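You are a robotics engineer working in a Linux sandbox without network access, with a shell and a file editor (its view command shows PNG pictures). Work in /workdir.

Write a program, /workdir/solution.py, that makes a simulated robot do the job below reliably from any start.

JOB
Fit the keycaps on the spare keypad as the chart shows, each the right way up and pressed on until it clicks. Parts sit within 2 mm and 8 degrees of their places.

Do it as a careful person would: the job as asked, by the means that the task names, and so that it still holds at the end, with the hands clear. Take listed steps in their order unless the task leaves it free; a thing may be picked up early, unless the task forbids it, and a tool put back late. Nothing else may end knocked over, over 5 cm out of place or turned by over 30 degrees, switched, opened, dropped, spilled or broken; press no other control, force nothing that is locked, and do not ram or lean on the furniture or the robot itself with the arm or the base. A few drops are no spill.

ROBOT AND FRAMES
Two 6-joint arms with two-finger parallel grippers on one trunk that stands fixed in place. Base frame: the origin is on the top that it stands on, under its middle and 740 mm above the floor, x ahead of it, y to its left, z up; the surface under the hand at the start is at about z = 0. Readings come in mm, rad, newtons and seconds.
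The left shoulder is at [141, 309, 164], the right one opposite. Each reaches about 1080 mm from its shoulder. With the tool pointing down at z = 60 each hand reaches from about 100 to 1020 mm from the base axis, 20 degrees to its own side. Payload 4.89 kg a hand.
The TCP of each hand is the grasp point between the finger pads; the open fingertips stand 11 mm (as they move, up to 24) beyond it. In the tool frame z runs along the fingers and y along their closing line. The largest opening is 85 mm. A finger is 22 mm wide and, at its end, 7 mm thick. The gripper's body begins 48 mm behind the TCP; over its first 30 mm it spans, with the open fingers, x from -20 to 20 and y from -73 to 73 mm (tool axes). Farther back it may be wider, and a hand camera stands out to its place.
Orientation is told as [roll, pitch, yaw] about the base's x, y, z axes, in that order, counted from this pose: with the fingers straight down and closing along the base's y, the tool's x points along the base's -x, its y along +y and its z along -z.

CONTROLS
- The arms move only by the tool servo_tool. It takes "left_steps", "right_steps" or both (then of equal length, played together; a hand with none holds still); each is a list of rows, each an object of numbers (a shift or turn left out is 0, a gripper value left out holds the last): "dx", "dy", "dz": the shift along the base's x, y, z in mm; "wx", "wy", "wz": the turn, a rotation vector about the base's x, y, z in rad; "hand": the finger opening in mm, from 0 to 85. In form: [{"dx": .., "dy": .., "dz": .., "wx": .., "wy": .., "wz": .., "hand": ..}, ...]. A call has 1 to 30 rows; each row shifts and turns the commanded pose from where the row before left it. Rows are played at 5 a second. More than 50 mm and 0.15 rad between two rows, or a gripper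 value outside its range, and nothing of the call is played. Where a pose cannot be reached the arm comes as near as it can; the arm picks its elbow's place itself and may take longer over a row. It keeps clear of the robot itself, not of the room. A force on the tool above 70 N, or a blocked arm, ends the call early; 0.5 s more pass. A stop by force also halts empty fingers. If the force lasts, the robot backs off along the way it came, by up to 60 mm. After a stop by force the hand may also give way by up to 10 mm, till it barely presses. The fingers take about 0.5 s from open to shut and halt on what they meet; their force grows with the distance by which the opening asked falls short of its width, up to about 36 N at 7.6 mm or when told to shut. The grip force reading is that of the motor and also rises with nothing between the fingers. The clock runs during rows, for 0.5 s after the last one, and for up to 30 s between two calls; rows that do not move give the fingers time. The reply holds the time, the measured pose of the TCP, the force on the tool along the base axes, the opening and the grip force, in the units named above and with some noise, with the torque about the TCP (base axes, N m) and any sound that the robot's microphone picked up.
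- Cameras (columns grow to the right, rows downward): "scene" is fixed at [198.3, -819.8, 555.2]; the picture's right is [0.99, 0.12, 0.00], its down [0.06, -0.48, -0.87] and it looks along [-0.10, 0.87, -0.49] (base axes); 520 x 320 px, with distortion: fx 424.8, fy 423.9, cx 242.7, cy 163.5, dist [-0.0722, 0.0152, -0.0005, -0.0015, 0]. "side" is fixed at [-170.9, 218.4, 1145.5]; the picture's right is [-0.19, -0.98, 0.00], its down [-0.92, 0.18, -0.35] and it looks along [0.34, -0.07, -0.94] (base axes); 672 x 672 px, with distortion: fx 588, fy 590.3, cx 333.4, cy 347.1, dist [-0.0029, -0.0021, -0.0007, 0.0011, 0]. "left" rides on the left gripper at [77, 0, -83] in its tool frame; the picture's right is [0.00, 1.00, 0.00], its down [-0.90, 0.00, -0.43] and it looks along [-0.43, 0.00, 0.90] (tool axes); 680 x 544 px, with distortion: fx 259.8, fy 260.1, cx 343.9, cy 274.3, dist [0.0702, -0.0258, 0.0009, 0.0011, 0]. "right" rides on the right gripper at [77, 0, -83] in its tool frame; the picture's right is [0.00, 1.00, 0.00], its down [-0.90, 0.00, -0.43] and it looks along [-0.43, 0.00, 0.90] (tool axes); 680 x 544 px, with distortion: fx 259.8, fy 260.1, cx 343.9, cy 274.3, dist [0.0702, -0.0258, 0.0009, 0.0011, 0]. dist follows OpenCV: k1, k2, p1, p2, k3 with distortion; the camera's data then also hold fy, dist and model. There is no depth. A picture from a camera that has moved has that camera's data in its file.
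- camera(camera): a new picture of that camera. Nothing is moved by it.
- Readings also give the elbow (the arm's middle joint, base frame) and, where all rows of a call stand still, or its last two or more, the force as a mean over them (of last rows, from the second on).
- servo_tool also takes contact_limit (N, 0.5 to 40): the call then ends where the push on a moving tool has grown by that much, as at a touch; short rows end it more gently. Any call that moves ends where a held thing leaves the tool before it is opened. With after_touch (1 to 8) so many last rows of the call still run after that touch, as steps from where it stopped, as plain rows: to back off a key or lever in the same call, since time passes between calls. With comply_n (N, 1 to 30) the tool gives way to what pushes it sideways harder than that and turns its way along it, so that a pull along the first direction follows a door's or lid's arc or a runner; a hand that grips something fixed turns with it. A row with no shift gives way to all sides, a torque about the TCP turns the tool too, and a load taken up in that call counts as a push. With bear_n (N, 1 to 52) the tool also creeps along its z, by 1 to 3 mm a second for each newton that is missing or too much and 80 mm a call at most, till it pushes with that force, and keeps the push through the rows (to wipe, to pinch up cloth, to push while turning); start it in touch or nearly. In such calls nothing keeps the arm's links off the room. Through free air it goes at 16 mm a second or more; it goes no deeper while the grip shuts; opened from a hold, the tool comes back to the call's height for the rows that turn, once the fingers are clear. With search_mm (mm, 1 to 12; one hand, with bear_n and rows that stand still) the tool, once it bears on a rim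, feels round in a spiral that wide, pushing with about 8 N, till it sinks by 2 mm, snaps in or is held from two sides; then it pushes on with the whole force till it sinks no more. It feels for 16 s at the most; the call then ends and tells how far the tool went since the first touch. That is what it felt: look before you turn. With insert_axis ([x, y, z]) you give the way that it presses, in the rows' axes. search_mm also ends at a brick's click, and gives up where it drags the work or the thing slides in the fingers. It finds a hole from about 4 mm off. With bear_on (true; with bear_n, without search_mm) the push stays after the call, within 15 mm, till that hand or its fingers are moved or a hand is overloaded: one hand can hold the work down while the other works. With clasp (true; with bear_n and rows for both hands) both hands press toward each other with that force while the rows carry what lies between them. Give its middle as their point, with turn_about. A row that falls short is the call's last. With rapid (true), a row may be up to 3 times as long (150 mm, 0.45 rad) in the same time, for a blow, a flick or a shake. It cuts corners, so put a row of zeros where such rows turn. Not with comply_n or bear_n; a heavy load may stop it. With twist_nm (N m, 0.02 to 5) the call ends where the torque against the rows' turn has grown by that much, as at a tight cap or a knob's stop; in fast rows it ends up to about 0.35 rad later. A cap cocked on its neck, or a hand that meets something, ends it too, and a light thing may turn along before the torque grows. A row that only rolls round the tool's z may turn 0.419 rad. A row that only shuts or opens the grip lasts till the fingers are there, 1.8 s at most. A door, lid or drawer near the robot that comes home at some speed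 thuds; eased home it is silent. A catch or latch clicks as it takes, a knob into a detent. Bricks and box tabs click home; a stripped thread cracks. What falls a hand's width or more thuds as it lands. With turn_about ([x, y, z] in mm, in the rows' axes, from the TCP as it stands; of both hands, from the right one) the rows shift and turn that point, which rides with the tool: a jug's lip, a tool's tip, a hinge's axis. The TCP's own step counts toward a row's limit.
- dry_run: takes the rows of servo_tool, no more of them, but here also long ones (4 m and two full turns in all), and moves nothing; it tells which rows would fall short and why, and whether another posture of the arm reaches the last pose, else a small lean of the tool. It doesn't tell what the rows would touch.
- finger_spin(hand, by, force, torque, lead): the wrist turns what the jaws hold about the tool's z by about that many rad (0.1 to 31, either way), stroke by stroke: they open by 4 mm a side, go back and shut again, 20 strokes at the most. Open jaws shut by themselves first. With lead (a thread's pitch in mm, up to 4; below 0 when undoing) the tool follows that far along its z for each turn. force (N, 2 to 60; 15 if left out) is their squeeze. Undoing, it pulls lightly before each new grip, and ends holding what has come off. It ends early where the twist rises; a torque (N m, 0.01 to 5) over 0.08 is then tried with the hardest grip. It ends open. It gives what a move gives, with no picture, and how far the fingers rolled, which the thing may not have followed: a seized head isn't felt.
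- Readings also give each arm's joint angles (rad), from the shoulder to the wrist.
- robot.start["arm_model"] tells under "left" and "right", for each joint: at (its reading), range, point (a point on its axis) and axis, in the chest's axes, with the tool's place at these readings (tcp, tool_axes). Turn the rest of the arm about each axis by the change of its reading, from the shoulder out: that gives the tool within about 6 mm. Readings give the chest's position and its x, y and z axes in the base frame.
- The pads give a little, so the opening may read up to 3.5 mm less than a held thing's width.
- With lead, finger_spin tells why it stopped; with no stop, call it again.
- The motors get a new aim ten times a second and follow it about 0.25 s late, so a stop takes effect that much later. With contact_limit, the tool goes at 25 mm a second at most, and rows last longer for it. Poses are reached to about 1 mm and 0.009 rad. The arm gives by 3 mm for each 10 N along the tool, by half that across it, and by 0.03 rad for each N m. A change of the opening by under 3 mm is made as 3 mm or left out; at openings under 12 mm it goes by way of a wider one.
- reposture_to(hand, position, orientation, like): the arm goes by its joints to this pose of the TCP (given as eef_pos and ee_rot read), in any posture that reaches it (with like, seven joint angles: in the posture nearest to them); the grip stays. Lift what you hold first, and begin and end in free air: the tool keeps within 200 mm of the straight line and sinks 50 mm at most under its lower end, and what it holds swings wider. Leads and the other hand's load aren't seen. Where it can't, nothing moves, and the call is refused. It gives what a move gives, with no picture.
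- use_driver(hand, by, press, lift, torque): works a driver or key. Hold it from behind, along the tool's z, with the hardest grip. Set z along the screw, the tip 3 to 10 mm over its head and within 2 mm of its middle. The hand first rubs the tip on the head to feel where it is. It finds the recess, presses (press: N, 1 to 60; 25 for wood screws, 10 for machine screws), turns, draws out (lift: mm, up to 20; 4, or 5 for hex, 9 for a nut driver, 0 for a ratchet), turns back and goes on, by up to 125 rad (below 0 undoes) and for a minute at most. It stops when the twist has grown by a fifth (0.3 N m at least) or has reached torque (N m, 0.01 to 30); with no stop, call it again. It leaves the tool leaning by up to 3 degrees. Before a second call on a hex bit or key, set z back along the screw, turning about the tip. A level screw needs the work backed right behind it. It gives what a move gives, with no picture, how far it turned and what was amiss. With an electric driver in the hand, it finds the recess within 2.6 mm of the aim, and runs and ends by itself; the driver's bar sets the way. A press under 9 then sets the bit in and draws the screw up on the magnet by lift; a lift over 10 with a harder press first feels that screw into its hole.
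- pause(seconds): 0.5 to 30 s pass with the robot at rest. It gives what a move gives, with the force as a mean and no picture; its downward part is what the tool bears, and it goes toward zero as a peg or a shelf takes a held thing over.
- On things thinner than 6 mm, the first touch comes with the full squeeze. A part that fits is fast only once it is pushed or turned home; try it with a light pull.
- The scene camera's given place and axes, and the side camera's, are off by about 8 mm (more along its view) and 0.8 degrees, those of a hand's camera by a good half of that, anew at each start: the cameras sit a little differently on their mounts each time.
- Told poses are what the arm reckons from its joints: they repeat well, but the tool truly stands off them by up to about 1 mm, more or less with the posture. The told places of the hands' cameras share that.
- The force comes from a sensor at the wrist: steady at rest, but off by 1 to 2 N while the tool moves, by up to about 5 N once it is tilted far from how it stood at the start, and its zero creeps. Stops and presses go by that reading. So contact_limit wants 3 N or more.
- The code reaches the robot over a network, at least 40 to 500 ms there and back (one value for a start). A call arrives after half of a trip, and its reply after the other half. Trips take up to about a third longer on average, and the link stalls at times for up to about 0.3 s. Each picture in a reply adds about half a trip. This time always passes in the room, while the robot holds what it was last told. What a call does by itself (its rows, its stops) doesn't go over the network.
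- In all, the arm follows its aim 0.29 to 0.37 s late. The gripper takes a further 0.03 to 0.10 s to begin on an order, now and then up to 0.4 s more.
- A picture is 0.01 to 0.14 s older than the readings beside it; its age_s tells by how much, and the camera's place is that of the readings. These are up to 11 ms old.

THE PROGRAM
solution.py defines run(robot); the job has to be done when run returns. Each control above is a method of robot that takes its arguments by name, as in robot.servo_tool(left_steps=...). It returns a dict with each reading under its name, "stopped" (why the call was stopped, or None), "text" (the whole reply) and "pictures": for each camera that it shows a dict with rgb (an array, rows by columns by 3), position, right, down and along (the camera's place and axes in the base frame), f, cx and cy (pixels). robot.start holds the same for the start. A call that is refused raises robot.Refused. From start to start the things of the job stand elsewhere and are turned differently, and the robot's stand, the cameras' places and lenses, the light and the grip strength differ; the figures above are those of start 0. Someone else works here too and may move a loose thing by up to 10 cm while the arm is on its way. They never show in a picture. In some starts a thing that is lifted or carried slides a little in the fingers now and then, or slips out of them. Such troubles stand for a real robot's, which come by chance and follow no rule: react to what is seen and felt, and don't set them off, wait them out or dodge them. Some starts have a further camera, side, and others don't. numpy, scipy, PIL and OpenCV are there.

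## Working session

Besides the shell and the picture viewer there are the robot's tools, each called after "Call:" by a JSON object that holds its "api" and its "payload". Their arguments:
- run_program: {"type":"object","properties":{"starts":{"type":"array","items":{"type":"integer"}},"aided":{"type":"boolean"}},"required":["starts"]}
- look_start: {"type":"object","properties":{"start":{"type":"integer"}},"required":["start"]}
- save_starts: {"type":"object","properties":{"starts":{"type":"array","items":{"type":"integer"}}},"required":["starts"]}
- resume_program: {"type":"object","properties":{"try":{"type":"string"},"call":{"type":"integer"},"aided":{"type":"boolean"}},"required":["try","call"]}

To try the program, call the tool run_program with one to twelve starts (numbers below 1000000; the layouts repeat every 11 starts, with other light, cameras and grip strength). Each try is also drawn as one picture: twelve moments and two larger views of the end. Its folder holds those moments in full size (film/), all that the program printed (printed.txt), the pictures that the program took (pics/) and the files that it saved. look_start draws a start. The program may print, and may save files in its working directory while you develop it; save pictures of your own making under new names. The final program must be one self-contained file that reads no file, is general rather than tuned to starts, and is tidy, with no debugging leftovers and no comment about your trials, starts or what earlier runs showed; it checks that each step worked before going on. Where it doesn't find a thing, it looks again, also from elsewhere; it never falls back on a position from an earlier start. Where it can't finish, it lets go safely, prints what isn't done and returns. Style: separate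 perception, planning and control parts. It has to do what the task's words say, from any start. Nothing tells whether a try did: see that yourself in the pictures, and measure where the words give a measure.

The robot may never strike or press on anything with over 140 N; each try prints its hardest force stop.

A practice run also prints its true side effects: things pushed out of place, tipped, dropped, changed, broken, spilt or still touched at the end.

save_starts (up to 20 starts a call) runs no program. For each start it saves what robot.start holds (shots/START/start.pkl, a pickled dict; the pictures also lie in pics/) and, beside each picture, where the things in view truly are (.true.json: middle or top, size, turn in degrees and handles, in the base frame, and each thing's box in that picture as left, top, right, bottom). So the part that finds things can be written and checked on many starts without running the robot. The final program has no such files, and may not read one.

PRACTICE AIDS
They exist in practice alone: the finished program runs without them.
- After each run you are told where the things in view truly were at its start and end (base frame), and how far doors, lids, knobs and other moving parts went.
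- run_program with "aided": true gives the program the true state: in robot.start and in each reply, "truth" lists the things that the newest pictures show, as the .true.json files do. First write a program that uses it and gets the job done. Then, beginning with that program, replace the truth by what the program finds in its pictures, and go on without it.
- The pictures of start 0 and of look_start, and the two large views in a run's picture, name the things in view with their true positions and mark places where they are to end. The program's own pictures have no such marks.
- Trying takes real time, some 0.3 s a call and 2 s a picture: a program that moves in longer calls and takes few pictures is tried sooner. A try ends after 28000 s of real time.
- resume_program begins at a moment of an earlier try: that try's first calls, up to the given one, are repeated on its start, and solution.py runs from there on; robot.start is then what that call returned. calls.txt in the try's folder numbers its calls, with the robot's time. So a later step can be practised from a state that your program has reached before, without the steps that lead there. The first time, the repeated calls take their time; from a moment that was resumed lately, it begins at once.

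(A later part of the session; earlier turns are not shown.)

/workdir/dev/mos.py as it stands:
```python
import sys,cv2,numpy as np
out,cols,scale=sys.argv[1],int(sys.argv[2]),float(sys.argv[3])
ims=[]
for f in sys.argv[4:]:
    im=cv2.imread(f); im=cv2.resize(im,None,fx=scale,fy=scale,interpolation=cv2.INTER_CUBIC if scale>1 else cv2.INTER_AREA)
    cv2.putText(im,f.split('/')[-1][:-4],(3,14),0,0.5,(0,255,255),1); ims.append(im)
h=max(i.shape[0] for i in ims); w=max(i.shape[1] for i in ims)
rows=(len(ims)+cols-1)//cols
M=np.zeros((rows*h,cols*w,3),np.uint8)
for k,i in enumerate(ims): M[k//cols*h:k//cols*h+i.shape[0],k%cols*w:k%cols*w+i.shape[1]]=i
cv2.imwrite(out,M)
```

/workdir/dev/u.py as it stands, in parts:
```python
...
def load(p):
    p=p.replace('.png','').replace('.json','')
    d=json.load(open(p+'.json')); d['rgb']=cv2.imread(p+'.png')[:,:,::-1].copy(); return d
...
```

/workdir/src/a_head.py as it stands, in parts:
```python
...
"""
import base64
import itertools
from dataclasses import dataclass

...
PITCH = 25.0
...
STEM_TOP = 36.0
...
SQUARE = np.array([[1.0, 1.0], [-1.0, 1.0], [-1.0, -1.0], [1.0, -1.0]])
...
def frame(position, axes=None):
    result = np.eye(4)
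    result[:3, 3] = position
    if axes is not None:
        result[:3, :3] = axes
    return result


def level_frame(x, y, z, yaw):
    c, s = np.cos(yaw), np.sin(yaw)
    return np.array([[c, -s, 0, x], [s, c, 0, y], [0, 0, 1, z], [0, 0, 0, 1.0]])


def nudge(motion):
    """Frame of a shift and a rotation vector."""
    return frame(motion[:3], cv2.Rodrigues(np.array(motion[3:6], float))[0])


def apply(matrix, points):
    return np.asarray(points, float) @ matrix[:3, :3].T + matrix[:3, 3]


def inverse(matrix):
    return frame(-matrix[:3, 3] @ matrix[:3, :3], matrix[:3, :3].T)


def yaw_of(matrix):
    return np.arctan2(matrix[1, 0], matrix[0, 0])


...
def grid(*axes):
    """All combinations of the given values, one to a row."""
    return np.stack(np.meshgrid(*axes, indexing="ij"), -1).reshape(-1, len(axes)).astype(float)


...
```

```bash
cd /workdir; cat dev/lib0.py; cat dev/kin0.py; cat dev/e4.py; cat tmp/stem.py
```

```text
import numpy as np, time, pickle, os
from scipy.spatial.transform import Rotation as Rot
R0=np.diag([-1.,1.,-1.])
def pose(r,h):
    return np.array(r[h+'_eef_pos'],float), Rot.from_euler('xyz',r[h+'_ee_rot']).as_matrix()
def rows_to(p0,Ra,p1,Rb,step=40,rstep=0.12,hand=None):
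    d=np.array(p1,float)-p0; w=Rot.from_matrix(Rb@Ra.T).as_rotvec()
    n=int(max(1,np.ceil(np.linalg.norm(d)/step),np.ceil(np.linalg.norm(w)/rstep)))
    row=dict(dx=d[0]/n,dy=d[1]/n,dz=d[2]/n,wx=w[0]/n,wy=w[1]/n,wz=w[2]/n)
    row={k:float(v) for k,v in row.items()}
    if hand is not None: row['hand']=hand
    return [dict(row) for _ in range(n)]
class B:
    def __init__(s,robot): s.robot=robot; s.r=robot.start; s.log=[]
    def go(s,h,p,yaw=0,R=None,hand=None,step=40,**kw):
        p0,Ra=pose(s.r,h)
        Rb=Rot.from_euler('z',yaw,degrees=True).as_matrix() if R is None else R
        rows=rows_to(p0,Ra,p,Rb,hand=hand,step=step)
        for i in range(0,len(rows),30):
            t=time.time()
            s.r=s.robot.servo_tool(**{h+'_steps':rows[i:i+30]},**kw)
            s.log.append(s.r)
        print('go',h,np.round(p,1),yaw,'->',s.r[h+'_eef_pos'],s.r[h+'_ee_rot'],'F',s.r[h+'_contact_force'],'w',s.r[h+'_width'],s.r['stopped'],list(s.r['pictures']),'t',s.r['clock'],round(time.time()-t,1))
        return s.r
    def cam(s,c):
        r=s.robot.camera(camera=c); s.log.append(r); return r
    def save(s): pickle.dump(s.log,open('log.pkl','wb'))
def E(*a): return Rot.from_euler('xyz',a,degrees=True).as_matrix()
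def extra(r): return {k:v for k,v in r.items() if not k.startswith(('left_','right_','chest','text','pictures','clock','truth','right joints','left joints')) and v}
def call(b,h,rows,**kw):
    b.r=b.robot.servo_tool(**{h+'_steps':rows},**kw); b.log.append(b.r)
    print('  call',kw,b.r[h+'_eef_pos'],b.r[h+'_ee_rot'],'F',b.r[h+'_contact_force'],'w',b.r[h+'_width'],b.r[h+'_grip_force'],{k:str(v)[:150] for k,v in extra(b.r).items()},b.r['clock'])
def tr(b,n):
    r=b.robot.camera(camera='right')
    print('  TRUTH',[(t['centre'],t['yaw'],t['tilt']) for t in r['truth'] if t['name'].startswith(n)])
DOWN=np.diag([-1.,1.,-1.])
def frames(P):
    P=np.asarray(P,float).reshape(-1,6)
    return Rot.from_euler('xyz',P[:,3:]).as_matrix()@DOWN
def ik(h,P):
    P=np.asarray(P,float).reshape(-1,6); s=1 if h=='right' else -1
    M=np.array([1,s,1.]); R=frames(P); z=R[:,:,2]*M; x=R[:,:,0]*M
    base=np.array([60,-420,164.])
    w3=P[:,:3]*M-242.1*z-base
    rho=np.hypot(w3[:,0],w3[:,1]); ok=rho>140
    q0=np.arctan2(w3[:,1],w3[:,0])-np.arcsin(np.minimum(134/rho,1))
    r=np.stack([np.cos(q0),np.sin(q0),0*q0],1); a=np.stack([-r[:,1],r[:,0],0*q0],1); up=np.array([0,0,1.])
    de=-np.arcsin((z*a).sum(1)); ph=np.arctan2(-(z*r).sum(1),-z[:,2])
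    l=r*np.cos(ph)[:,None]-up*np.sin(ph)[:,None]
    w2=w3-100*l; u=(w2*r).sum(1); v=w2[:,2]
    c=(u*u+v*v-425**2-392**2)/(2*425*392); ok&=(np.abs(c)<1)&(u>0)
    q3=np.arccos(np.clip(c,-1,1)); q1=np.arctan2(u,v)-np.arctan2(392*np.sin(q3),425+392*np.cos(q3))
    q6=np.arctan2((np.cross(-l,x)*z).sum(1),-(l*x).sum(1)); g=q0-s*P[:,5]
    q6=g+(q6-g+np.pi)%(2*np.pi)-np.pi
    q=np.stack([q0,q1,0*q0,q3,q1+q3-ph,de+np.pi/2,q6],1)
    d=r*np.sin(q1)[:,None]+up*np.cos(q1)[:,None]; e=425*d; f=(w2-134*a-e)/392
    B=lambda p:(p+base)*M
    caps={'col':(B(0*a-100*up),B(0*a+20*up),60),'sh':(B(38*a),B(158*a),60),'up':(B(138*a),B(138*a+400*d),50),'el':(B(e+27*a),B(e+147*a),55),
      'fo':(B(e+7*a+10*f),B(e+7*a+390*f),38),'w1':(B(w2-147*a),B(w2-7*a),40),'w2':(B(w2-10*l),B(w2+110*l),40),'w3':(B(w3-20*z),B(w3+60*z),40)}
    return q,ok,caps
class A:
    def __init__(s,robot):
        s.robot=robot; s.r=robot.start; s.log=[]
        s.P={h:np.r_[s.r[h+'_eef_pos'],s.r[h+'_ee_rot']] for h in ('left','right')}
    def rows(s,P0,Q,step=45,rs=0.14):
        out=[]
        for P1 in Q:
            P1=np.array(P1,float); n=int(max(1,np.ceil(np.linalg.norm((P1-P0)[:3])/step),np.ceil(np.linalg.norm((P1-P0)[3:])/rs)))
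            W=np.linspace(P0,P1,n+1); R=frames(W)
            for i in range(n):
                w=Rot.from_matrix(R[i+1]@R[i].T).as_rotvec(); d=W[i+1,:3]-W[i,:3]
                out.append(dict(zip(('dx','dy','dz','wx','wy','wz'),map(float,np.r_[d,w]))))
            P0=P1
        return out
    def go(s,h,*Q,hand=None,step=45,still=0,**kw):
        rows=s.rows(s.P[h],Q,step)+[{} for _ in range(still)]
        if hand is not None: rows[0]['hand']=hand
        for i in range(0,len(rows),30):
            s.r=s.robot.servo_tool(**{h+'_steps':rows[i:i+30]},**kw); s.log.append(s.r)
        s.P[h]=np.array(Q[-1],float); m=np.r_[s.r[h+'_eef_pos'],s.r[h+'_ee_rot']]
        e=m-s.P[h]; e[5]=(e[5]+np.pi)%(2*np.pi)-np.pi
        print('go',h[0],np.round(s.P[h][:3],1),np.round(np.degrees(s.P[h][3:])),'err',np.round(e[:3],1),np.round(e[3:],3),'F',s.r[h+'_contact_force'],'w',s.r[h+'_width'],s.r[h+'_grip_force'],{k[:30]:str(v)[:90] for k,v in extra(s.r).items() if k!='stopped'},s.r['clock'])
        if s.r['stopped']: s.P[h][2]=m[2]
    def by(s,h,dx=0,dy=0,dz=0,**kw): s.go(h,s.P[h]+[dx,dy,dz,0,0,0],**kw)
    def park(s,h,q0=-2.8):
        m=1 if h=='right' else -1; Q=[s.P[h]*[1,1,0,1,1,1]+[0,0,400,0,0,0]]
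        for q in np.linspace(0,q0,9):
            Q.append([60+400*np.cos(q)-134*np.sin(q),m*(-420+400*np.sin(q)+134*np.cos(q)),400,0,0,m*q])
        s.go(h,*Q)
    def cam(s,c):
        r=s.robot.camera(camera=c); s.log.append(r); return r
    def save(s): pickle.dump(s.log,open('log.pkl','wb'))
def W(x,y,z,yaw=0,pitch=0,roll=0): return np.array([x,y,z,*np.radians([roll,pitch,yaw])])
def run(robot):
    b=A(robot); h='right'
    b.park('left')
    b.go(h,W(260,-10,300),W(200,150,130),hand=34)
    b.go(h,W(186,197,70,-71)); b.cam(h)
    b.go(h,W(186,197,31.4,-71)); b.cam(h)
    b.by(h,hand=0); b.cam(h)
    b.by(h,dz=50); b.cam(h)
    k=np.array([167.6,-8.34]); p=k+[12.5,37.5]
    b.go(h,W(186,100,81,10),W(*p,72,90)); tr(b,'four')
    b.by(h,dz=-20,step=1,contact_limit=4); tr(b,'four')
    for i in range(12):
        b.by(h,dz=-1,still=2)
    tr(b,'four')
    b.by(h,hand=26,still=2)
    b.by(h,dz=30); tr(b,'four')
    b.go(h,W(200,150,100),hand=34)
    b.go(h,W(218,266,70,-55)); b.cam(h)
    b.go(h,W(218,266,31.4,-55)); b.cam(h)
    b.by(h,hand=0); b.cam(h)
    b.by(h,dz=50); b.cam(h)
    p=k+[-12.5,37.5]
    b.go(h,W(186,100,81,10),W(*p,72,90)); tr(b,'one')
    b.by(h,dz=-20,step=1,contact_limit=4); tr(b,'one')
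    b.by(h,hand=26,still=2); tr(b,'one')
    b.by(h,dz=15); b.by(h,hand=0); tr(b,'one')
    b.by(h,dz=-25,step=1,contact_limit=4); tr(b,'one')
    for i in range(14):
        b.by(h,dz=-1,still=2)
    b.by(h,dz=30); tr(b,'one')
    b.save()
import sys; sys.path.insert(0,'dev')
from u import *
from scipy.special import ndtr
from scipy.optimize import least_squares
from scipy.spatial.transform import Rotation as Rot
import time
F=sorted(glob.glob('runs/005_start0/pics/*right.png'))[1:17]
C=[load(f) for f in F]
def moved(c,m):
    K,R,t,d=KR(c); c=dict(c)
    c['position']=t+m[:3]@R
    R2=Rot.from_rotvec(m[3:6]).as_matrix().T@R
    c['right'],c['down'],c['along']=R2
    return c
def rz(a): return Rot.from_euler('z',a).as_matrix()
def stems(k,z=36):
    g=np.array([[(i-1.5)*25,(j-1.5)*25,z] for i in range(4) for j in range(4)])
    return g@rz(k[2]).T+[k[0],k[1],0]
SQ=np.array([[1,1],[-1,1],[-1,-1],[1,-1.]])
def stem_faces(g):
    a,b,h,z0=g
    T=np.c_[SQ*a,[0]*4];M=np.c_[SQ*b,[-h]*4];Bo=np.c_[SQ*b,[-z0]*4]
    fs=[T]
    for i in range(4):
        j=(i+1)%4
        fs.append(np.array([M[i],M[j],T[j],T[i]])); fs.append(np.array([Bo[i],Bo[j],M[j],M[i]]))
    return np.array(fs)
def cover(q,px,s):
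    e=np.roll(q,-1,0)-q; n=np.c_[e[:,1],-e[:,0]]/np.linalg.norm(e,axis=1)[:,None]
    d=ndtr(((px[:,None]-q)*n).sum(-1)/s)
    return np.clip(d[:,0]+d[:,2]-1,0,1)*np.clip(d[:,1]+d[:,3]-1,0,1)
def area(q): return -0.5*np.sum(q[...,0]*np.roll(q[...,1],-1,-1)-q[...,1]*np.roll(q[...,0],-1,-1),-1)
def fit(c,gray,p,yaw,g,s,its=5,sh=None,box=None):
    Q=proj(c,stem_faces(g)@rz(yaw).T+p); Q=Q[area(Q)>0.5]
    sh=np.zeros(2) if sh is None else sh.copy()
    if box is None: box=(np.floor(Q.min((0,1))+sh-3).astype(int),np.ceil(Q.max((0,1))+sh+4).astype(int))
    lo,hi=box
    if (lo<0).any() or hi[0]>680 or hi[1]>544: return None
    I=gray[lo[1]:hi[1],lo[0]:hi[0]]; yy,xx=np.mgrid[lo[1]:hi[1],lo[0]:hi[0]]; px=np.c_[xx.ravel(),yy.ravel()]
    for it in range(its+1):
        A=np.stack([cover(q+sh,px,s) for q in Q]+[np.ones(len(px))],1)
        w=np.linalg.lstsq(A,I.ravel(),rcond=None)[0]; M=(A@w).reshape(I.shape)
        if it==its: break
        gy,gx=np.gradient(M)
        d=np.linalg.lstsq(np.c_[A,gx.ravel(),gy.ravel()],I.ravel(),rcond=None)[0][-2:]
        sh-=np.clip(d,-1.5,1.5)
    return sh,I-M,box,w,I,M
if __name__=='__main__':
    G=[cv2.cvtColor(c['rgb'],cv2.COLOR_RGB2GRAY).astype(float) for c in C]
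    # coarse: blobs
    k=np.array([172,-7.3,0.]); m=np.zeros(6)
    g=np.array([3,4.5,2.5,10]); s=0.8
    for rnd in range(4):
        obs=[]
        for ci,(c,gray) in enumerate(zip(C,G)):
            cc=moved(c,m)
            if rnd==0:
                n,l,st,ce=cv2.connectedComponentsWithStats((gray>130).astype(np.uint8))
                ce=ce[(st[:,4]>25)&(st[:,4]<900)]
            for si,p in enumerate(stems(k)):
                u=proj(cc,p)
                if u[1]>310: continue
                if rnd==0:
                    d=np.linalg.norm(ce-u,axis=1)
                    if d.min()<15: obs.append((ci,si,ce[d.argmin()]))
                else:
                    r=fit(cc,gray,p,k[2],g,s)
                    if r is not None and r[1].std()<0.15*r[4].std()*1.5: obs.append((ci,si,u+r[0],r))
        def res(x):
            S=stems(x[:3]); cs=[moved(c,x[3:]) for c in C]
            return np.concatenate([proj(cs[o[0]],S[o[1]])-o[2] for o in obs])
        r=least_squares(res,np.r_[k,m],loss='soft_l1',f_scale=1); k,m=r.x[:3],r.x[3:]
        print(len(obs),k[:2],np.degrees(k[2]),m[:3],np.degrees(m[3:]),r.fun.std())
        if rnd>0:
            def res2(x):
                S=stems(k); cs=[moved(c,m) for c in C]
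                return np.concatenate([fit(cs[o[0]],G[o[0]],S[o[1]],k[2],x[:4],x[4],its=2,sh=o[2]-proj(cs[o[0]],S[o[1]]),box=o[3][2])[1].ravel() for o in obs[::3]])
            r2=least_squares(res2,np.r_[g,s],diff_step=0.01,max_nfev=10); g,s=r2.x[:4],r2.x[4]; print(g,s,r2.fun.std())
    e=r.fun.reshape(-1,2); ci=np.array([o[0] for o in obs])
    for i in range(len(C)):
        if (ci==i).any(): print(i,(ci==i).sum(),e[ci==i].mean(0),e[ci==i].std(0))
    pickle.dump((k,m,g,s),open('tmp/cal0.pkl','wb'))
    T=[]
    for o in obs[::12][:20]:
        T.append(np.vstack([cv2.resize(x,(90,90),interpolation=cv2.INTER_NEAREST) for x in (o[3][4],o[3][5],o[3][1]*3+128)]))
    cv2.imwrite('tmp/a.png',np.hstack(T))
```

View /workdir/start0/pics/000_right.png

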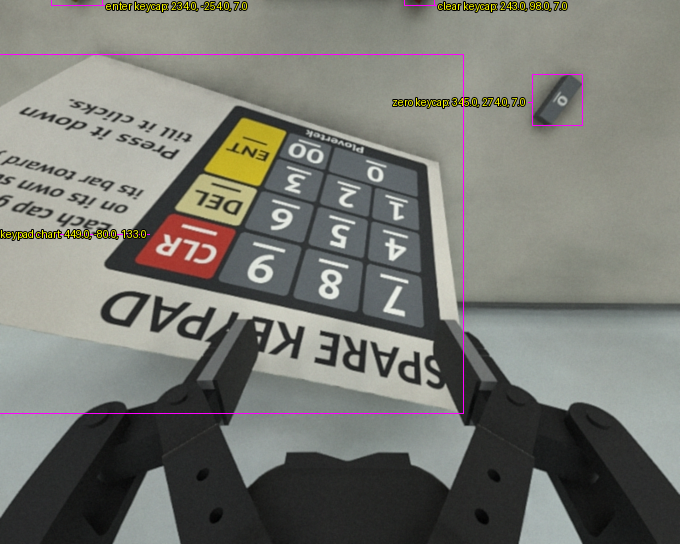

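```bash
cd /workdir; ls shots/0 shots/0/pics runs/008_start0/pics runs/005_start0/pics runs/004_start0/pics| head -150; python3 - <<'E'
import json,glob,pickle,numpy as np
for s in range(11):
    T={}
    for f in glob.glob(f'shots/{s}/pics/*.true.json'):
        d=json.load(open(f))
        d=d if isinstance(d,list) else d.get('things',d)
        for t in d: T[t['name']]=t
    st=pickle.load(open(f'shots/{s}/start.pkl','rb'))
    print(s,st['left_eef_pos'],st['right_eef_pos'],list(st['pictures']))
    print('   ',' '.join(f"{n.replace(' keycap','')}({t['centre'][0]:.0f},{t['centre'][1]:.0f},{t['yaw']:.0f})" for n,t in T.items()))
print(t)
E
```

```text
runs/004_start0/pics:
000_left.json
000_left.png
000_right.json
000_right.png
000_scene.json
000_scene.png
000_side.json
000_side.png
006_left.json
006_left.png
008_left.json
008_left.png
011_left.json
011_left.png
013_left.json
013_left.png
017_left.json
017_left.png
019_left.json
019_left.png
021_left.json
021_left.png
025_left.json
025_left.png

runs/005_start0/pics:
000_left.json
000_left.png
000_right.json
000_right.png
000_scene.json
000_scene.png
000_side.json
000_side.png
004_right.json
004_right.png
007_right.json
007_right.png
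009_right.json
009_right.png
011_right.json
011_right.png
014_right.json
014_right.png
016_right.json
016_right.png
018_right.json
018_right.png
021_right.json
021_right.png
023_right.json
023_right.png
025_right.json
025_right.png
028_right.json
028_right.png
032_right.json
032_right.png
034_right.json
034_right.png
036_right.json
036_right.png
040_right.json
040_right.png
049_right.json
049_right.png
055_right.json
055_right.png
061_right.json
061_right.png
065_right.json
065_right.png

runs/008_start0/pics:
000_left.json
000_left.png
000_right.json
000_right.png
000_scene.json
000_scene.png
000_side.json
000_side.png
007_right.json
007_right.png
009_right.json
009_right.png
012_right.json
012_right.png
014_right.json
014_right.png
017_right.json
017_right.png
019_right.json
019_right.png
035_right.json
035_right.png
039_right.json
039_right.png
043_right.json
043_right.png
045_right.json
045_right.png
047_right.json
047_right.png
049_right.json
049_right.png
052_right.json
052_right.png
054_right.json
054_right.png
056_right.json
056_right.png
060_right.json
060_right.png
063_right.json
063_right.png
082_right.json
082_right.png

shots/0:
pics
start.pkl

shots/0/pics:
000_left.json
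000_left.png
000_left.true.json
000_right.json
000_right.png
000_right.true.json
000_scene.json
000_scene.png
000_scene.true.json
000_side.json
000_side.png
000_side.true.json
0 [478.8, 559.9, 285.0] [473.7, 23.0, 296.3] ['scene', 'right', 'left', 'side']
    seven(26,-231,-1) eight(-2,303,102) nine(87,-132,-67) four(186,197,109) five(139,-181,-116) six(30,154,24) one(218,266,125) two(67,-309,55) three(82,201,-124) clear(243,98,63) delete(68,-252,99) double zero(130,-235,112) zero(345,274,-27) enter(234,-254,-150) keypad chart(449,-80,-105)
1 [444.2, 424.7, 296.5] [472.9, 40.5, 309.4] ['scene', 'right', 'left', 'side']
    seven(12,-116,-94) eight(142,193,-28) nine(124,-192,55) four(281,199,-46) five(167,-249,145) six(56,107,-149) one(170,263,141) two(83,-259,-153) three(-28,74,124) clear(292,44,79) delete(200,-204,179) double zero(138,-147,32) zero(233,148,144) enter(343,-253,46) keypad chart(461,57,-98)
2 [562.7, 344.7, 337.3] [531.4, -179.6, 256.6] ['scene', 'right', 'left', 'side']
    seven(6,-298,-78) eight(99,90,177) nine(85,-194,-67) four(250,192,-104) five(165,-331,-130) six(70,-110,143) one(88,173,60) two(175,-428,61) three(107,240,-52) clear(101,39,-12) delete(115,-269,-26) double zero(-5,-148,-79) zero(192,124,137) enter(197,-258,28) keypad chart(350,-175,-84)
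3 [389.1, 467.5, 284.5] [388.0, 16.6, 345.3] ['scene', 'right', 'left', 'side']
    seven(14,-269,150) eight(176,262,110) nine(98,-85,3) four(245,262,-72) five(276,-351,-74) six(84,140,-41) one(48,244,126) two(-32,-210,96) three(10,307,99) clear(37,77,-52) delete(143,-223,-87) double zero(86,-185,-76) zero(283,152,-16) enter(191,-281,-171) keypad chart(449,44,-87)
4 [440.8, 481.3, 337.8] [474.9, 1.4, 341.2] ['scene', 'right', 'left', 'side']
    seven(57,-77,-7) eight(102,181,-101) nine(188,-163,-37) four(206,224,-81) five(168,-315,170) six(9,74,64) one(170,266,-114) two(48,-216,124) three(-1,125,122) clear(73,71,-31) delete(248,-267,-68) double zero(73,-123,141) zero(196,126,-110) enter(299,-206,176) keypad chart(434,31,-93)
5 [521.5, 580.4, 256.7] [382.5, 62.9, 356.8] ['scene', 'right', 'left', 'side']
    seven(16,-220,-88) eight(85,306,147) four(261,288,116) five(212,-248,-36) six(11,152,-51) one(323,281,-29) two(31,-313,-110) three(99,266,-11) clear(164,203,23) delete(61,-113,143) double zero(157,-131,48) zero(116,123,-63) enter(282,-133,-138) keypad chart(454,23,-99)
6 [513.0, 542.3, 258.0] [473.1, 37.4, 308.9] ['scene', 'right', 'left', 'side']
    seven(43,-193,-28) eight(44,172,-78) nine(71,-87,-141) four(126,226,44) five(-5,-209,153) six(-26,93,-80) one(112,296,-137) two(-13,-330,31) three(97,106,-49) clear(227,189,100) delete(169,-305,154) double zero(97,-239,94) zero(294,216,-118) enter(137,-153,12) keypad chart(395,-84,-73)
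7 [551.4, 563.9, 291.1] [385.9, 48.0, 258.6] ['scene', 'right', 'left', 'side']
    seven(3,-183,85) eight(81,234,93) nine(231,-150,145) four(72,106,-87) five(83,-270,179) six(-19,199,44) one(217,232,14) two(127,-254,117) three(-8,252,165) clear(165,155,23) delete(224,-214,177) double zero(98,-212,166) zero(223,129,175) enter(319,-269,-52) keypad chart(438,53,-82)
8 [492.8, 566.0, 311.4] [469.9, 67.7, 264.8] ['scene', 'right', 'left', 'side']
    seven(31,-227,-92) eight(81,230,-98) nine(254,-104,-59) four(142,239,-31) five(261,-229,-174) six(47,116,-106) one(98,169,-142) two(133,-194,31) three(-21,113,-49) clear(242,139,54) delete(211,-121,99) double zero(19,-136,-75) zero(258,200,40) enter(191,-263,-166) keypad chart(431,-52,-101)
9 [315.6, 788.3, 316.4] [472.8, 41.0, 266.1] ['scene', 'right', 'left', 'side']
    seven(29,-174,-143) eight(71,277,104) nine(299,-2,35) four(230,238,-99) five(71,-103,-106) six(4,204,140) one(159,310,177) two(96,-189,51) three(148,361,167) clear(121,201,-169) delete(228,-7,41) double zero(61,61,-23) zero(214,314,-24) enter(224,-118,-26) keypad chart(461,63,-93) nickel roll(260,1094,-90)
10 [435.0, 505.0, 341.3] [387.7, 14.2, 344.9] ['scene', 'right', 'left', 'side']
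    seven(120,-162,-74) eight(35,313,-51) nine(79,-127,57) four(84,91,-83) five(156,-258,-54) six(42,69,176) one(116,288,79) two(33,-255,-28) three(42,258,-100) clear(141,122,-1) delete(211,-243,1) double zero(-32,-115,-56) zero(214,203,-43) enter(246,-148,22) keypad chart(447,-83,-104)
{'name': 'keypad chart', 'centre': [447.0, -83.0, 133.0], 'size': [420.0, 193.0, 265.0], 'yaw': -104.0, 'tilt': 0, 'foot_top_z': [0.0, 265.0], 'box': [-30, 146, 113, 297]}
```

```bash
cd /workdir; python3 dev/mos.py tmp/a.png 3 0.8 runs/005_start0/pics/004_right.png runs/005_start0/pics/007_right.png runs/005_start0/pics/018_right.png runs/008_start0/pics/007_right.png runs/008_start0/pics/009_right.png runs/008_start0/pics/017_right.png; cat runs/005_start0/pics/004_right.json; cat runs/005_start0/printed.txt | cut -c1-150 | head -30
```

```text
{"position": [147.9, -6.5, 213.8], "right": [0.0002, 1.0, 0.0], "down": [0.9029, -0.0002, 0.4299], "along": [0.4299, -0.0, -0.9029], "f": 259.8, "cx": 343.9, "cy": 274.3, "fy": 260.1, "dist": [0.0702, -0.0258, 0.0009, 0.0011, 0], "model": "radial", "age_s": 0.09}go right [260 -10 300] 0 -> [259.7, -10.3, 299.7] [0.0, -0.002, 0.0] F [0.8, 0.0, 0.3] w 85.1 None [] t 1.9 1.4
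go right [230 -10 130] 0 -> [230.4, -9.7, 130.4] [-0.002, 0.002, 0.002] F [0.6, -0.1, 0.8] w 85.1 None [] t 3.6 1.3
go right [225.  -7. 130.] 0 -> [225.4, -6.8, 130.1] [-0.002, 0.002, 0.0] F [0.7, -0.1, 0.2] w 85.1 None [] t 4.5 0.7
go right [225.  -7.  60.] 0 -> [224.6, -6.8, 60.2] [0.005, -0.003, 0.0] F [0.4, 0.6, 0.6] w 85.1 None [] t 5.7 0.9
go right [190.  -7.  70.] 0 -> [190.6, -7.1, 70.7] [0.003, 0.347, 0.002] F [0.2, 0.2, 0.5] w 85.1 None [] t 7.2 1.0
go right [200.   36.3 130. ] 0 -> [199.5, 35.9, 129.2] [-0.004, 0.002, 1.038] F [0.0, 0.0, -0.2] w 85.1 None [] t 10.0 2.2
go right [200.   36.3  60. ] 0 -> [199.3, 35.9, 59.6] [0.003, 0.002, 1.056] F [0.3, 0.1, 0.9] w 85.1 None [] t 11.2 1.0
go right [182.5   6.   70. ] 0 -> [182.8, 6.1, 70.9] [-0.003, 0.347, 1.045] F [-0.2, 1.3, 0.1] w 85.1 None [] t 12.7 1.1
go right [150.   36.3 130. ] 0 -> [149.5, 36.0, 129.0] [0.0, -0.002, 2.094] F [0.1, -0.1, -0.2] w 85.1 None [] t 15.5 2.0
go right [150.   36.3  60. ] 0 -> [150.1, 36.2, 60.3] [0.002, 0.0, 2.092] F [0.2, 0.0, 0.6] w 85.1 None [] t 16.7 0.9
go right [167.5   6.   70. ] 0 -> [167.6, 6.1, 70.0] [-0.004, 0.349, 2.1] F [0.0, 0.9, -0.2] w 85.1 None [] t 18.2 1.1
go right [125.  -7. 130.] 0 -> [124.9, -6.8, 130.1] [0.003, 0.002, 3.136] F [0.2, 0.3, 0.0] w 85.1 None [] t 21.0 2.0
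go right [125.  -7.  60.] 0 -> [124.3, -7.3, 59.9] [0.005, 0.0, -3.138] F [0.4, 0.7, 0.7] w 85.1 None [] t 22.3 0.9
go right [200 -10 130] 60 -> [200.2, -10.5, 129.8] [-0.002, 0.0, 1.045] F [-0.1, 0.3, -0.1] w 85.1 None [] t 26.7 3.3
go right [200.  -50.3 130. ] 0 -> [200.4, -50.0, 129.5] [0.0, -0.001, -1.051] F [0.3, 0.8, 0.2] w 85.1 None [] t 31.0 3.3
go right [200.  -50.3  60. ] 0 -> [199.8, -50.8, 60.2] [-0.002, -0.002, -1.049] F [0.1, 0.5, 0.8] w 85.1 None [] t 32.2 0.9
go right [182.5 -20.   70. ] 0 -> [182.8, -19.9, 70.5] [0.0, 0.351, -1.044] F [0.3, -0.9, 0.7] w 85.1 None [] t 33.6 1.1
go right [200 -10 130] 0 -> [199.4, -9.4, 130.2] [0.002, -0.002, 0.002] F [0.4, 0.2, -0.4] w 0.0 None [] t 36.5 2.4
go right [ 200 -130   40] 0 -> [200.1, -130.4, 40.5] [0.002, 0.003, 0.002] F [-0.2, 0.7, 0.3] w 0.0 None [] t 38.0 1.6
touch [199.8, -130.3, 23.4] [0.3, 0.4, 1.2] stopped in row 11 (right hand): the force on the tool changed by as much as was asked; the commanded pose 
    [199.8, -130.3, 23.4] [0.3, 0.4, 0.7] 0.0
go right [ 200 -130   80] 0 -> [200.2, -129.7, 80.6] [0.0, 0.002, 0.0] F [0.3, 0.0, -0.2] w 0.0 None [] t 43.1 1.3
go right [182 -20  70] 0 -> [181.7, -19.9, 69.5] [-0.007, 0.0, 0.002] F [-0.3, 0.0, 0.6] w 0.0 None [] t 44.4 1.1
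touch [181.6, -19.8, 59.3] [0.0, 0.2, 1.5] stopped in row 7 (right hand): the force on the tool changed by as much as was asked; the commanded pose no
    [181.6, -19.8, 59.3] [0.1, 0.1, 0.9] 0.0
go right [182 -20  80] 0 -> [181.8, -20.2, 80.2] [0.002, 0.0, 0.002] F [0.1, -0.1, -0.5] w 0.0 None [] t 48.6 0.9
go right [170 -66  70] 0 -> [170.5, -65.9, 69.6] [0.004, 0.0, -0.007] F [-0.1, 0.4, 0.6] w 0.0 None [] t 49.7 1.0
touch [169.8, -66.5, 45.4] [0.3, 0.6, 0.9] stopped in row 15 (right hand): the force on the tool changed by as much as was asked; the commanded pose n
    [169.8, -66.5, 45.4] [0.1, 0.4, 0.7] 0.0
go right [170 -66  80] 0 -> [170.6, -65.7, 80.4] [0.003, 0.0, 0.002] F [0.5, 0.6, -0.3] w 0.0 None [] t 55.3 0.8
```

View /workdir/tmp/a.png

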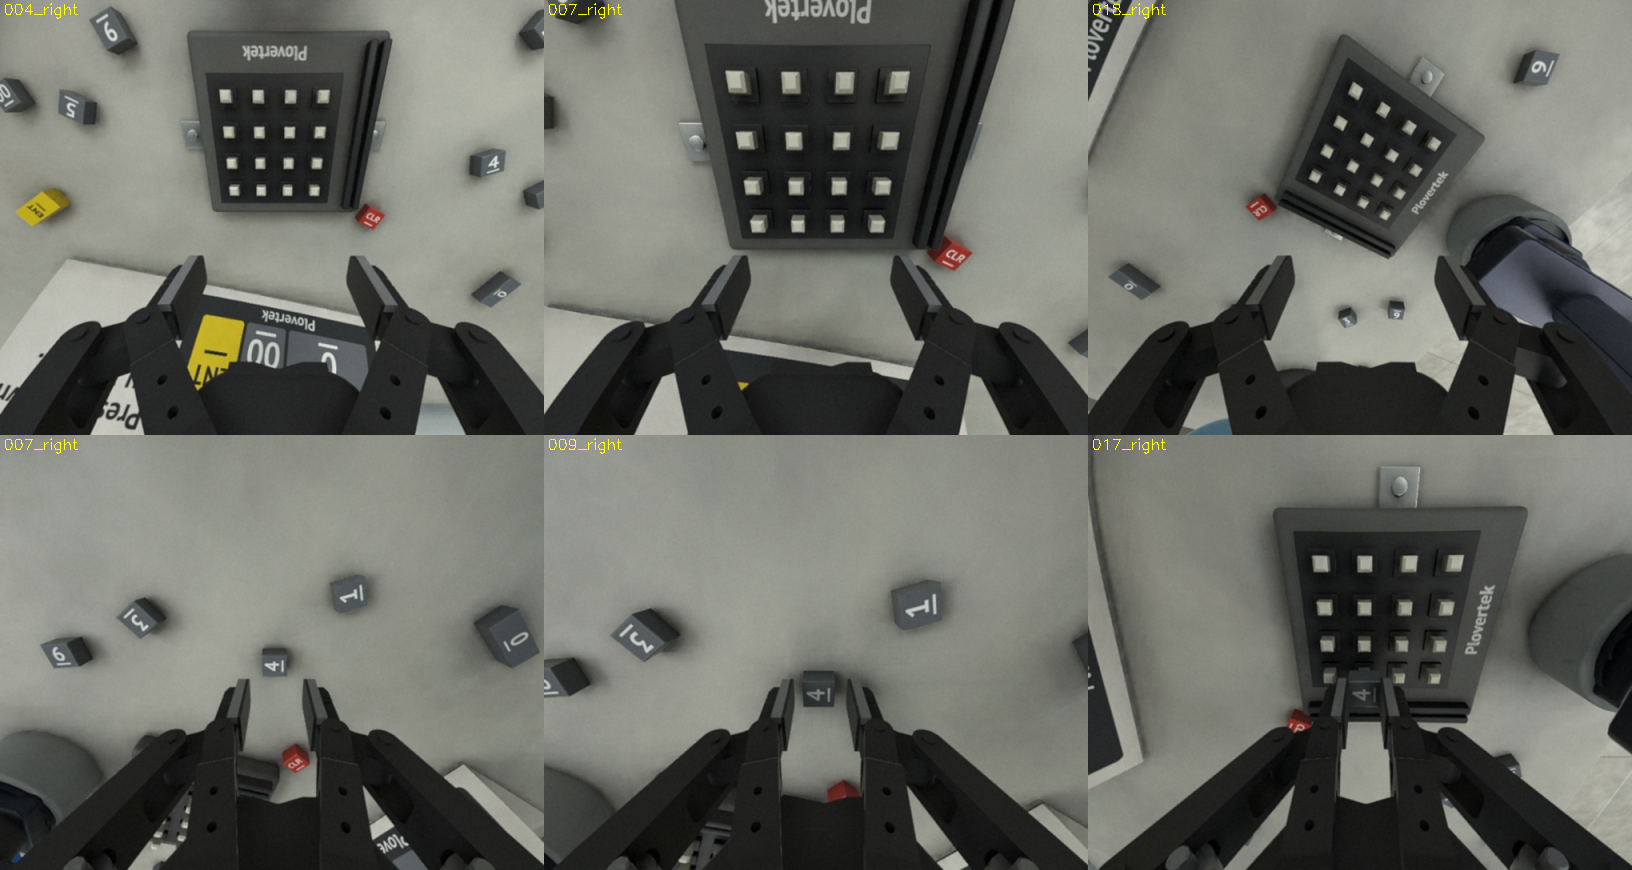

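View /workdir/tmp/all.png

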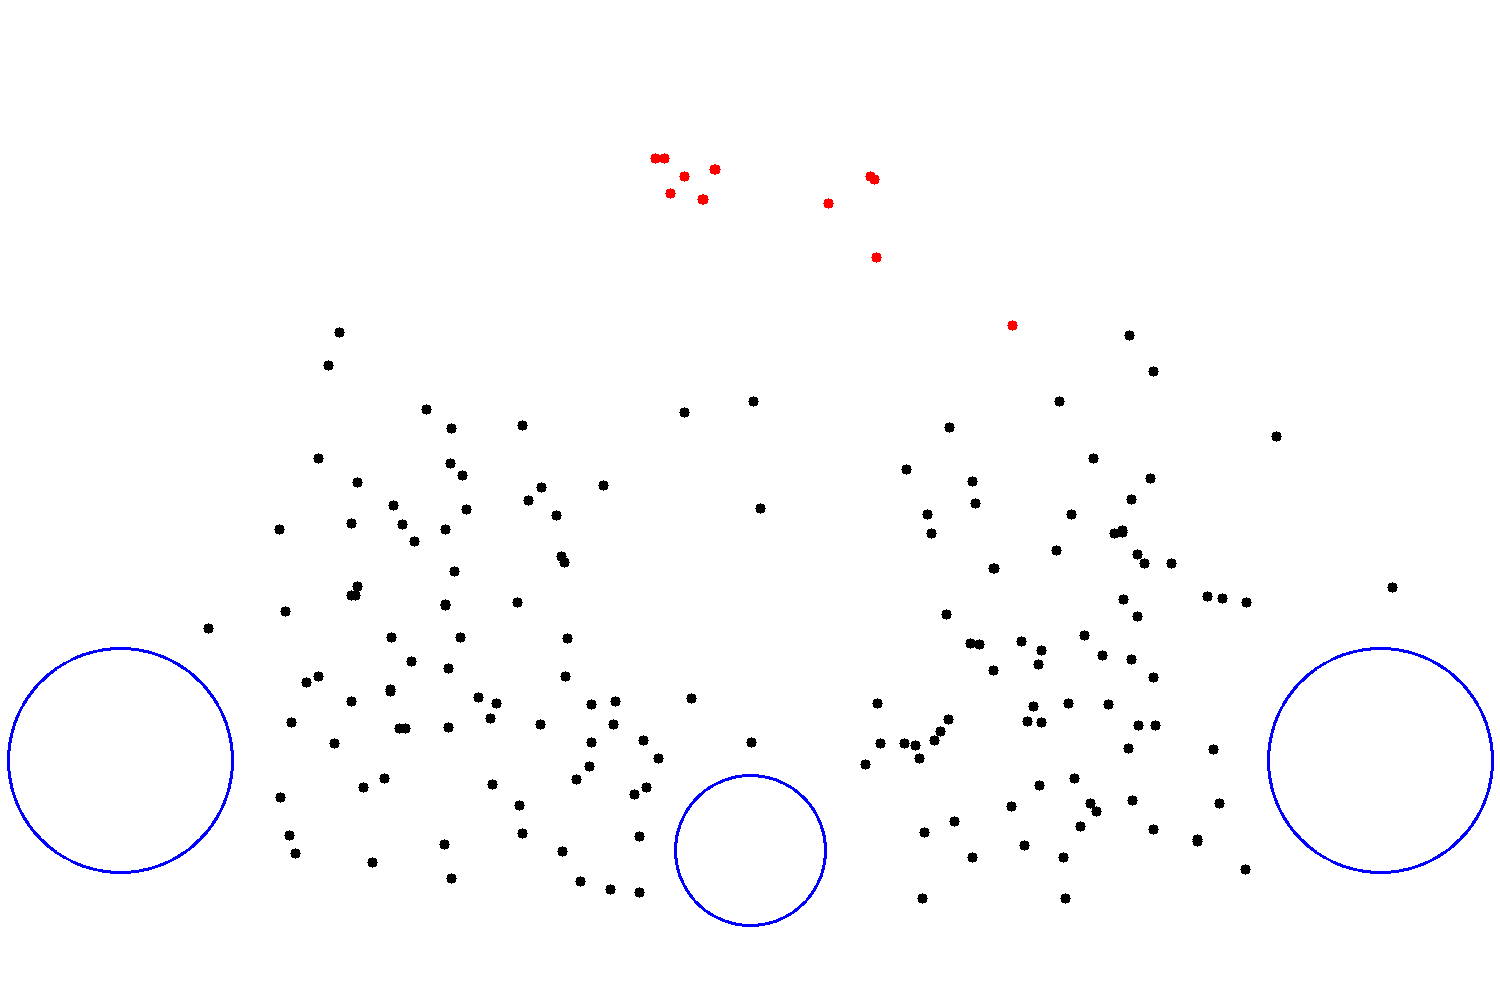

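```bash
cd /workdir; cat > src/b1_view.py <<'E'

# =============================================================================
# Perception
# =============================================================================

CAMERA_IN_TOOL = frame((77, 0, -83), np.array([[0, 1, 0], [-0.903, 0, -0.43], [-0.43, 0, 0.903]]).T)
PICTURE_BLUR = 0.8  # pixels


class View:
    """A picture of a hand camera; mount is the correction to the camera's told place."""

    def __init__(self, picture, mount):
        self.light = picture["rgb"][..., 1].astype(np.float32)
        axes = np.array([picture["right"], picture["down"], picture["along"]], float).T
        self.told = frame(picture["position"], Rotation.from_matrix(axes).as_matrix())
        self.frame = self.told @ mount
        self.focal = np.array([picture["f"], picture.get("fy", picture["f"])])
        self.centre = np.array([picture["cx"], picture["cy"]])
        self.distortion = picture.get("dist", np.zeros(5))

    def project(self, points, camera=None):
        """Columns and rows of points; those out of the lens's field fall far outside the picture."""
        local = apply(inverse(self.frame if camera is None else camera), points)
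        depth = np.maximum(local[..., 2], 1e-3)
        x, y = local[..., 0] / depth, local[..., 1] / depth
        k1, k2, p1, p2, k3 = self.distortion
        r2 = np.minimum(x * x + y * y, 2.6)
        radial = 1 + r2 * (k1 + r2 * (k2 + r2 * k3))
        bent = [x * radial + 2 * p1 * x * y + p2 * (r2 + 2 * x * x), y * radial + p1 * (r2 + 2 * y * y) + 2 * p2 * x * y]
        return np.clip(np.stack(bent, -1), -9, 9) * self.focal + self.centre

    def sample(self, points):
        """Lightness at points, NaN outside the picture."""
        pixels = self.project(points)
        return map_coordinates(self.light, [pixels[..., 1], pixels[..., 0]], order=1, cval=np.nan)

    def pixel_size(self, point):
        """Length on a level face at the point that one pixel covers, in the coarser direction."""
        steps = self.project(point + np.eye(3)[:2]) - self.project(point)
        return 1 / max(np.linalg.svd(steps, compute_uv=False)[1], 1e-3)

    def blurred(self, pixels):
        view = copy.copy(self)
        view.light = cv2.GaussianBlur(self.light, (0, 0), pixels)
        return view


def in_free_field(camera, points):
    """Which points a hand camera at that frame shows clear of the fingers and the picture's edges."""
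    x, y, depth = np.moveaxis(apply(inverse(camera), points), -1, 0)
    return (np.abs(x) < 1.1 * depth) & (y > -0.9 * depth) & (y < 0.1 * depth)


def standardised(values):
    """Rows of values with mean 0 and length 1; NaN counts as the mean."""
    known = ~np.isnan(values)
    values = np.where(known, values, 0)
    values = known * (values - values.sum(-1, keepdims=True) / np.maximum(known.sum(-1, keepdims=True), 1))
    return values / (np.linalg.norm(values, axis=-1, keepdims=True) + 1e-6)


class Pattern:
    """Points of a thing in its own frame, and how light each of them looks."""

    def __init__(self, points, shades):
        self.points, self.shades = np.asarray(points, float), standardised(np.asarray(shades, float))

    @classmethod
    def of_groups(cls, *groups):
        return cls(np.vstack([points for points, _ in groups]),
                   np.concatenate([np.full(len(points), shade) for points, shade in groups]))

    def scores(self, view, frames):
        """Correlation with the picture if the thing stood at each of the frames."""
        chunks = np.array_split(frames, 1 + len(frames) * len(self.points) // 300_000)
        placed = (self.points @ chunk[:, :3, :3].transpose(0, 2, 1) + chunk[:, None, :3, 3] for chunk in chunks)
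        return np.concatenate([standardised(view.sample(points)) @ self.shades for points in placed])

    def search(self, view, frames):
        scores = self.scores(view, frames)
        return frames[scores.argmax()], scores.max()

    def refine(self, views, start, free):
        """Best frame near the start and its correlation; free lists the shifts (0-2) and turns (3-5) to vary."""
        def moved(values):
            motion = np.zeros(6)
            motion[list(free)] = values - 1
            return start @ nudge(motion * [1, 1, 1, 0.1, 0.1, 0.1])

        def misfit(values):
            points = apply(moved(values), self.points)
            return np.concatenate([standardised(view.sample(points)) - self.shades for view in views])

        fit = least_squares(misfit, np.ones(len(free)), diff_step=0.02, xtol=2e-3, ftol=1e-4, max_nfev=25)
        return moved(fit.x), 1 - fit.cost / len(views)


E
cat > src/b3_keypad.py <<'E'
# ---- The keypad ----

STEMS = np.column_stack([PITCH * grid(np.arange(4) - 1.5, np.arange(4) - 1.5), np.full(16, STEM_TOP)])
KEY_FIELD = Pattern.of_groups(
    (np.repeat(STEMS - [0, 0, 3], 3, axis=0), 1.0),
    (grid(PITCH * np.arange(-2, 3), PITCH * np.arange(-1.5, 2), [28]) * [0.97, 1, 1], 0.0),
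    (grid(PITCH * np.arange(-1.5, 2), PITCH * np.arange(-2, 3), [28]) * [1, 0.97, 1], 0.0),
)
LOGO = grid(np.arange(-20, 20.1, 0.5), np.arange(-68, -62.9, 1.0), [22])


def find_key_field(view, near, reach, turn):
    """Frame of the stems, but for quarter turns, sought within reach and turn of a frame; and its score."""
    shifts = np.arange(-reach, reach + 1, 4)
    frames = near @ level_frames(grid(shifts, shifts, [0], np.arange(-turn, turn + 0.01, 0.07)))
    coarse, _ = KEY_FIELD.search(view.blurred(2.5 / view.pixel_size(near[:3, 3])), frames)
    return KEY_FIELD.refine([view.blurred(2.0 / view.pixel_size(coarse[:3, 3]))], coarse, (0, 1, 2, 5))


def face_the_reader(views, keypad):
    """The quarter turn of the keypad's frame that has the maker's name on the reader's side."""
    turned = [keypad @ level_frame(0, 0, 0, k * np.pi / 2) for k in range(4)]

    def lettering(candidate):
        points = apply(candidate, LOGO)
        shown = [view.sample(points) for view in views if in_free_field(view.frame, points).all()]
        return np.median([np.percentile(light, 85) for light in shown]) if shown else 0

    return max(turned, key=lettering)


def stem_faces():
    """Corners of the top, the four bevels and the four sides of a stem, from the middle of its top."""
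    top, shoulder, foot = (np.column_stack([SQUARE * half, np.full(4, z)]) for half, z in ((2.54, 0), (4.1, -1.6), (4.1, -10)))
    walls = [[low[i], low[i - 3], high[i - 3], high[i]] for low, high in ((shoulder, top), (foot, shoulder)) for i in range(4)]
    return np.array([top] + walls)


def locate_stem(view, stem):
    """Pixel of a stem's top, found by fitting its shaded faces near the given frame; None if they do not fit."""
    quads = view.project(apply(stem, stem_faces()))
    edges = np.roll(quads, -1, 1) - quads
    facing = (quads[..., 0] * edges[..., 1] - quads[..., 1] * edges[..., 0]).sum(1) < -1
    quads, edges = quads[facing], edges[facing]
    inward = edges[..., ::-1] * [1, -1] / np.linalg.norm(edges, axis=-1, keepdims=True)
    (left, top), (right, bottom) = (quads.min((0, 1)) - 3).astype(int), (quads.max((0, 1)) + 5).astype(int)
    if min(left, top) < 0 or right > view.light.shape[1] or bottom > view.light.shape[0]:
        return None
    light = view.light[top:bottom, left:right]
    pixels = grid(range(top, bottom), range(left, right))[:, ::-1]
    shift = np.zeros(2)
    for _ in range(6):
        within = ndtr(((pixels[:, None, None] - quads - shift) * inward).sum(-1) / PICTURE_BLUR)
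        cover = np.clip(within[..., :2] + within[..., 2:] - 1, 0, 1).prod(-1)
        basis = np.column_stack([cover, np.ones(len(cover))])
        model = (basis @ np.linalg.lstsq(basis, light.ravel())[0]).reshape(light.shape)
        slopes = [slope.ravel() for slope in np.gradient(model)[::-1]]
        shift -= np.clip(np.linalg.lstsq(np.column_stack([basis, *slopes]), light.ravel())[0][-2:], -1.5, 1.5)
    return view.project(stem[:3, 3]) + shift if (light - model).std() < 0.25 * light.std() else None


def calibrate(views, keypad):
    """Frame of the keypad and correction of the camera's mount that explain the stems in all views, and the misfit."""
    sightings = []
    for view in views:
        field, score = find_key_field(view, keypad, 16, 0.07)
        if score > 0.7:
            shown = STEMS[in_free_field(view.frame, apply(field, STEMS))]
            found = [(stem, locate_stem(view, field @ frame(stem))) for stem in shown]
            found = [pair for pair in found if pair[1] is not None]
            if len(found) >= 6:
                sightings.append((view, *map(np.array, zip(*found))))
    if len(sightings) < 4:
        return keypad, np.eye(4), np.inf

    def unpack(values):
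        return level_frame(*values[:2], 0, values[2]), nudge(values[3:])

    def misfit(values):
        field, mount = unpack(values)
        return np.concatenate([(view.project(apply(field, stems), view.told @ mount) - pixels).ravel()
                               for view, stems, pixels in sightings])

    fit = least_squares(misfit, np.r_[keypad[:2, 3], yaw_of(keypad), np.zeros(6)], loss="soft_l1", f_scale=0.5, x_scale="jac")
    return *unpack(fit.x), np.abs(fit.fun).mean()


E
python3 - <<'E'
s=open('/workdir/src/a_head.py').read()
s=s.replace("import base64\n","import base64\nimport copy\n")
s=s.replace('''def level_frame(x, y, z, yaw):
    c, s = np.cos(yaw), np.sin(yaw)
    return np.array([[c, -s, 0, x], [s, c, 0, y], [0, 0, 1, z], [0, 0, 0, 1.0]])
''','''def level_frames(places):
    """Upright frames for rows of x, y, z and yaw."""
    frames = np.tile(np.eye(4), (len(places), 1, 1))
    frames[:, :3, 3] = places[:, :3]
    frames[:, :3, :3] = Rotation.from_rotvec(places[:, 3:] * [0, 0, 1]).as_matrix()
    return frames


def level_frame(x, y, z, yaw):
    return level_frames(np.array([[x, y, z, yaw]], float))[0]
''')
open('/workdir/src/a_head.py','w').write(s)
E
cat > dev/sol.py <<'E'
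import glob,os,sys
sys.path.insert(0,'/workdir/dev')
from u import load,save,json,pickle
_src=''.join(open(f).read() for f in sorted(glob.glob('/workdir/src/*.py')))
open('/workdir/tmp/built.py','w').write(_src)
sys.path.insert(0,'/workdir/tmp')
from built import *
import built, time
E
cat > tmp/t.py <<'E'
import sys; sys.path.insert(0,'dev')
from sol import *
F=sorted(glob.glob('runs/005_start0/pics/*right.png'))[1:17]
V=[View(load(f),np.eye(4)) for f in F]
t=time.time()
k,s=find_key_field(V[0],level_frame(170,0,0,0),160,np.pi/4); print(k[:3,3],np.degrees(yaw_of(k)),s,time.time()-t)
k[2,3]=0
for v in V:
    f,s=find_key_field(v,k,16,0.07); print(np.round(v.frame[:3,3]),f[:3,3],np.degrees(yaw_of(f)).round(1),round(s,3))
for sel in (range(16),[0,1,4,7,10,13],[0,3,6,9,12]):
    t=time.time()
    kk,m,e=calibrate([V[i] for i in sel],k); print(kk[:3,3],np.degrees(yaw_of(kk)),m[:3,3],np.degrees(Rotation.from_matrix(m[:3,:3]).as_rotvec()),e,time.time()-t)
V=[View(load(f),m) for f in F]
print(np.degrees(yaw_of(face_the_reader(V,kk))))
print(pickle.load(open('tmp/cal0.pkl','rb')))
E
python3 tmp/t.py
```

```text
[169.83  -7.08  -8.03] -0.0933037199386153 0.9977056016150424 1.0004193782806396
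[148.  -6. 214.] [169.95  -7.2   -6.64] 0.1 0.998
[147.  -7. 143.] [170.65  -7.    -7.54] -0.3 0.993
[146.  -7. 176.] [167.59  -6.97  -7.96] 0.0 0.996
[160. -30. 213.] [166.95  -7.04  -2.92] -0.6 0.994
[161. -31. 143.] [167.43  -3.95  -8.12] -0.9 0.988
[160. -32. 176.] [168.16  -7.26  -7.81] 0.6 0.991
[188. -31. 213.] [166.3   -6.92  -4.55] -0.0 0.994
[188. -31. 144.] [166.78  -7.46  -4.38] 1.1 0.985
[189. -32. 175.] [167.2   -8.2   -6.91] 0.4 0.99
[202.  -7. 214.] [166.44  -9.33  -3.32] 0.3 0.992
[202.  -7. 144.] [167.17  -9.34  -3.24] 0.1 0.97
[162.  18. 213.] [170.25  -9.67  -5.61] -0.5 0.996
[161.  17. 144.] [169.1   -8.3   -3.77] -0.6 0.99
[161.  18. 176.] [168.71  -5.69  -4.78] -0.4 0.987
[ 123. -130.  124.] [167.19 -10.83  -5.42] -0.3 0.793
[104. -20. 143.] [169.04 -10.06  -5.36] 0.4 0.933
[167.63  -8.31   0.  ] -0.06986278355366043 [-0.87  1.04 -7.18] [ 0.1   0.03 -0.11] 0.2868392647672759 2.14420223236084
[167.68  -8.36   0.  ] -0.13179812751617762 [-0.75  0.87 -7.28] [ 0.01 -0.06 -0.06] 0.26498170540665084 0.982804536819458
[167.46  -7.07   0.  ] -9.141221342598842 [ 3.52  1.08 -6.81] [ 0.05 -3.78  8.05] 0.2745567351193389 0.7490155696868896
-99.14122134259885
(array([167.6 ,  -8.34,  -0.  ]), array([-1.03,  0.92, -7.18,  0.  ,  0.  , -0.  ]), array([ 2.54,  4.12,  1.65, 10.18]), np.float64(0.6431005200639063))
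```

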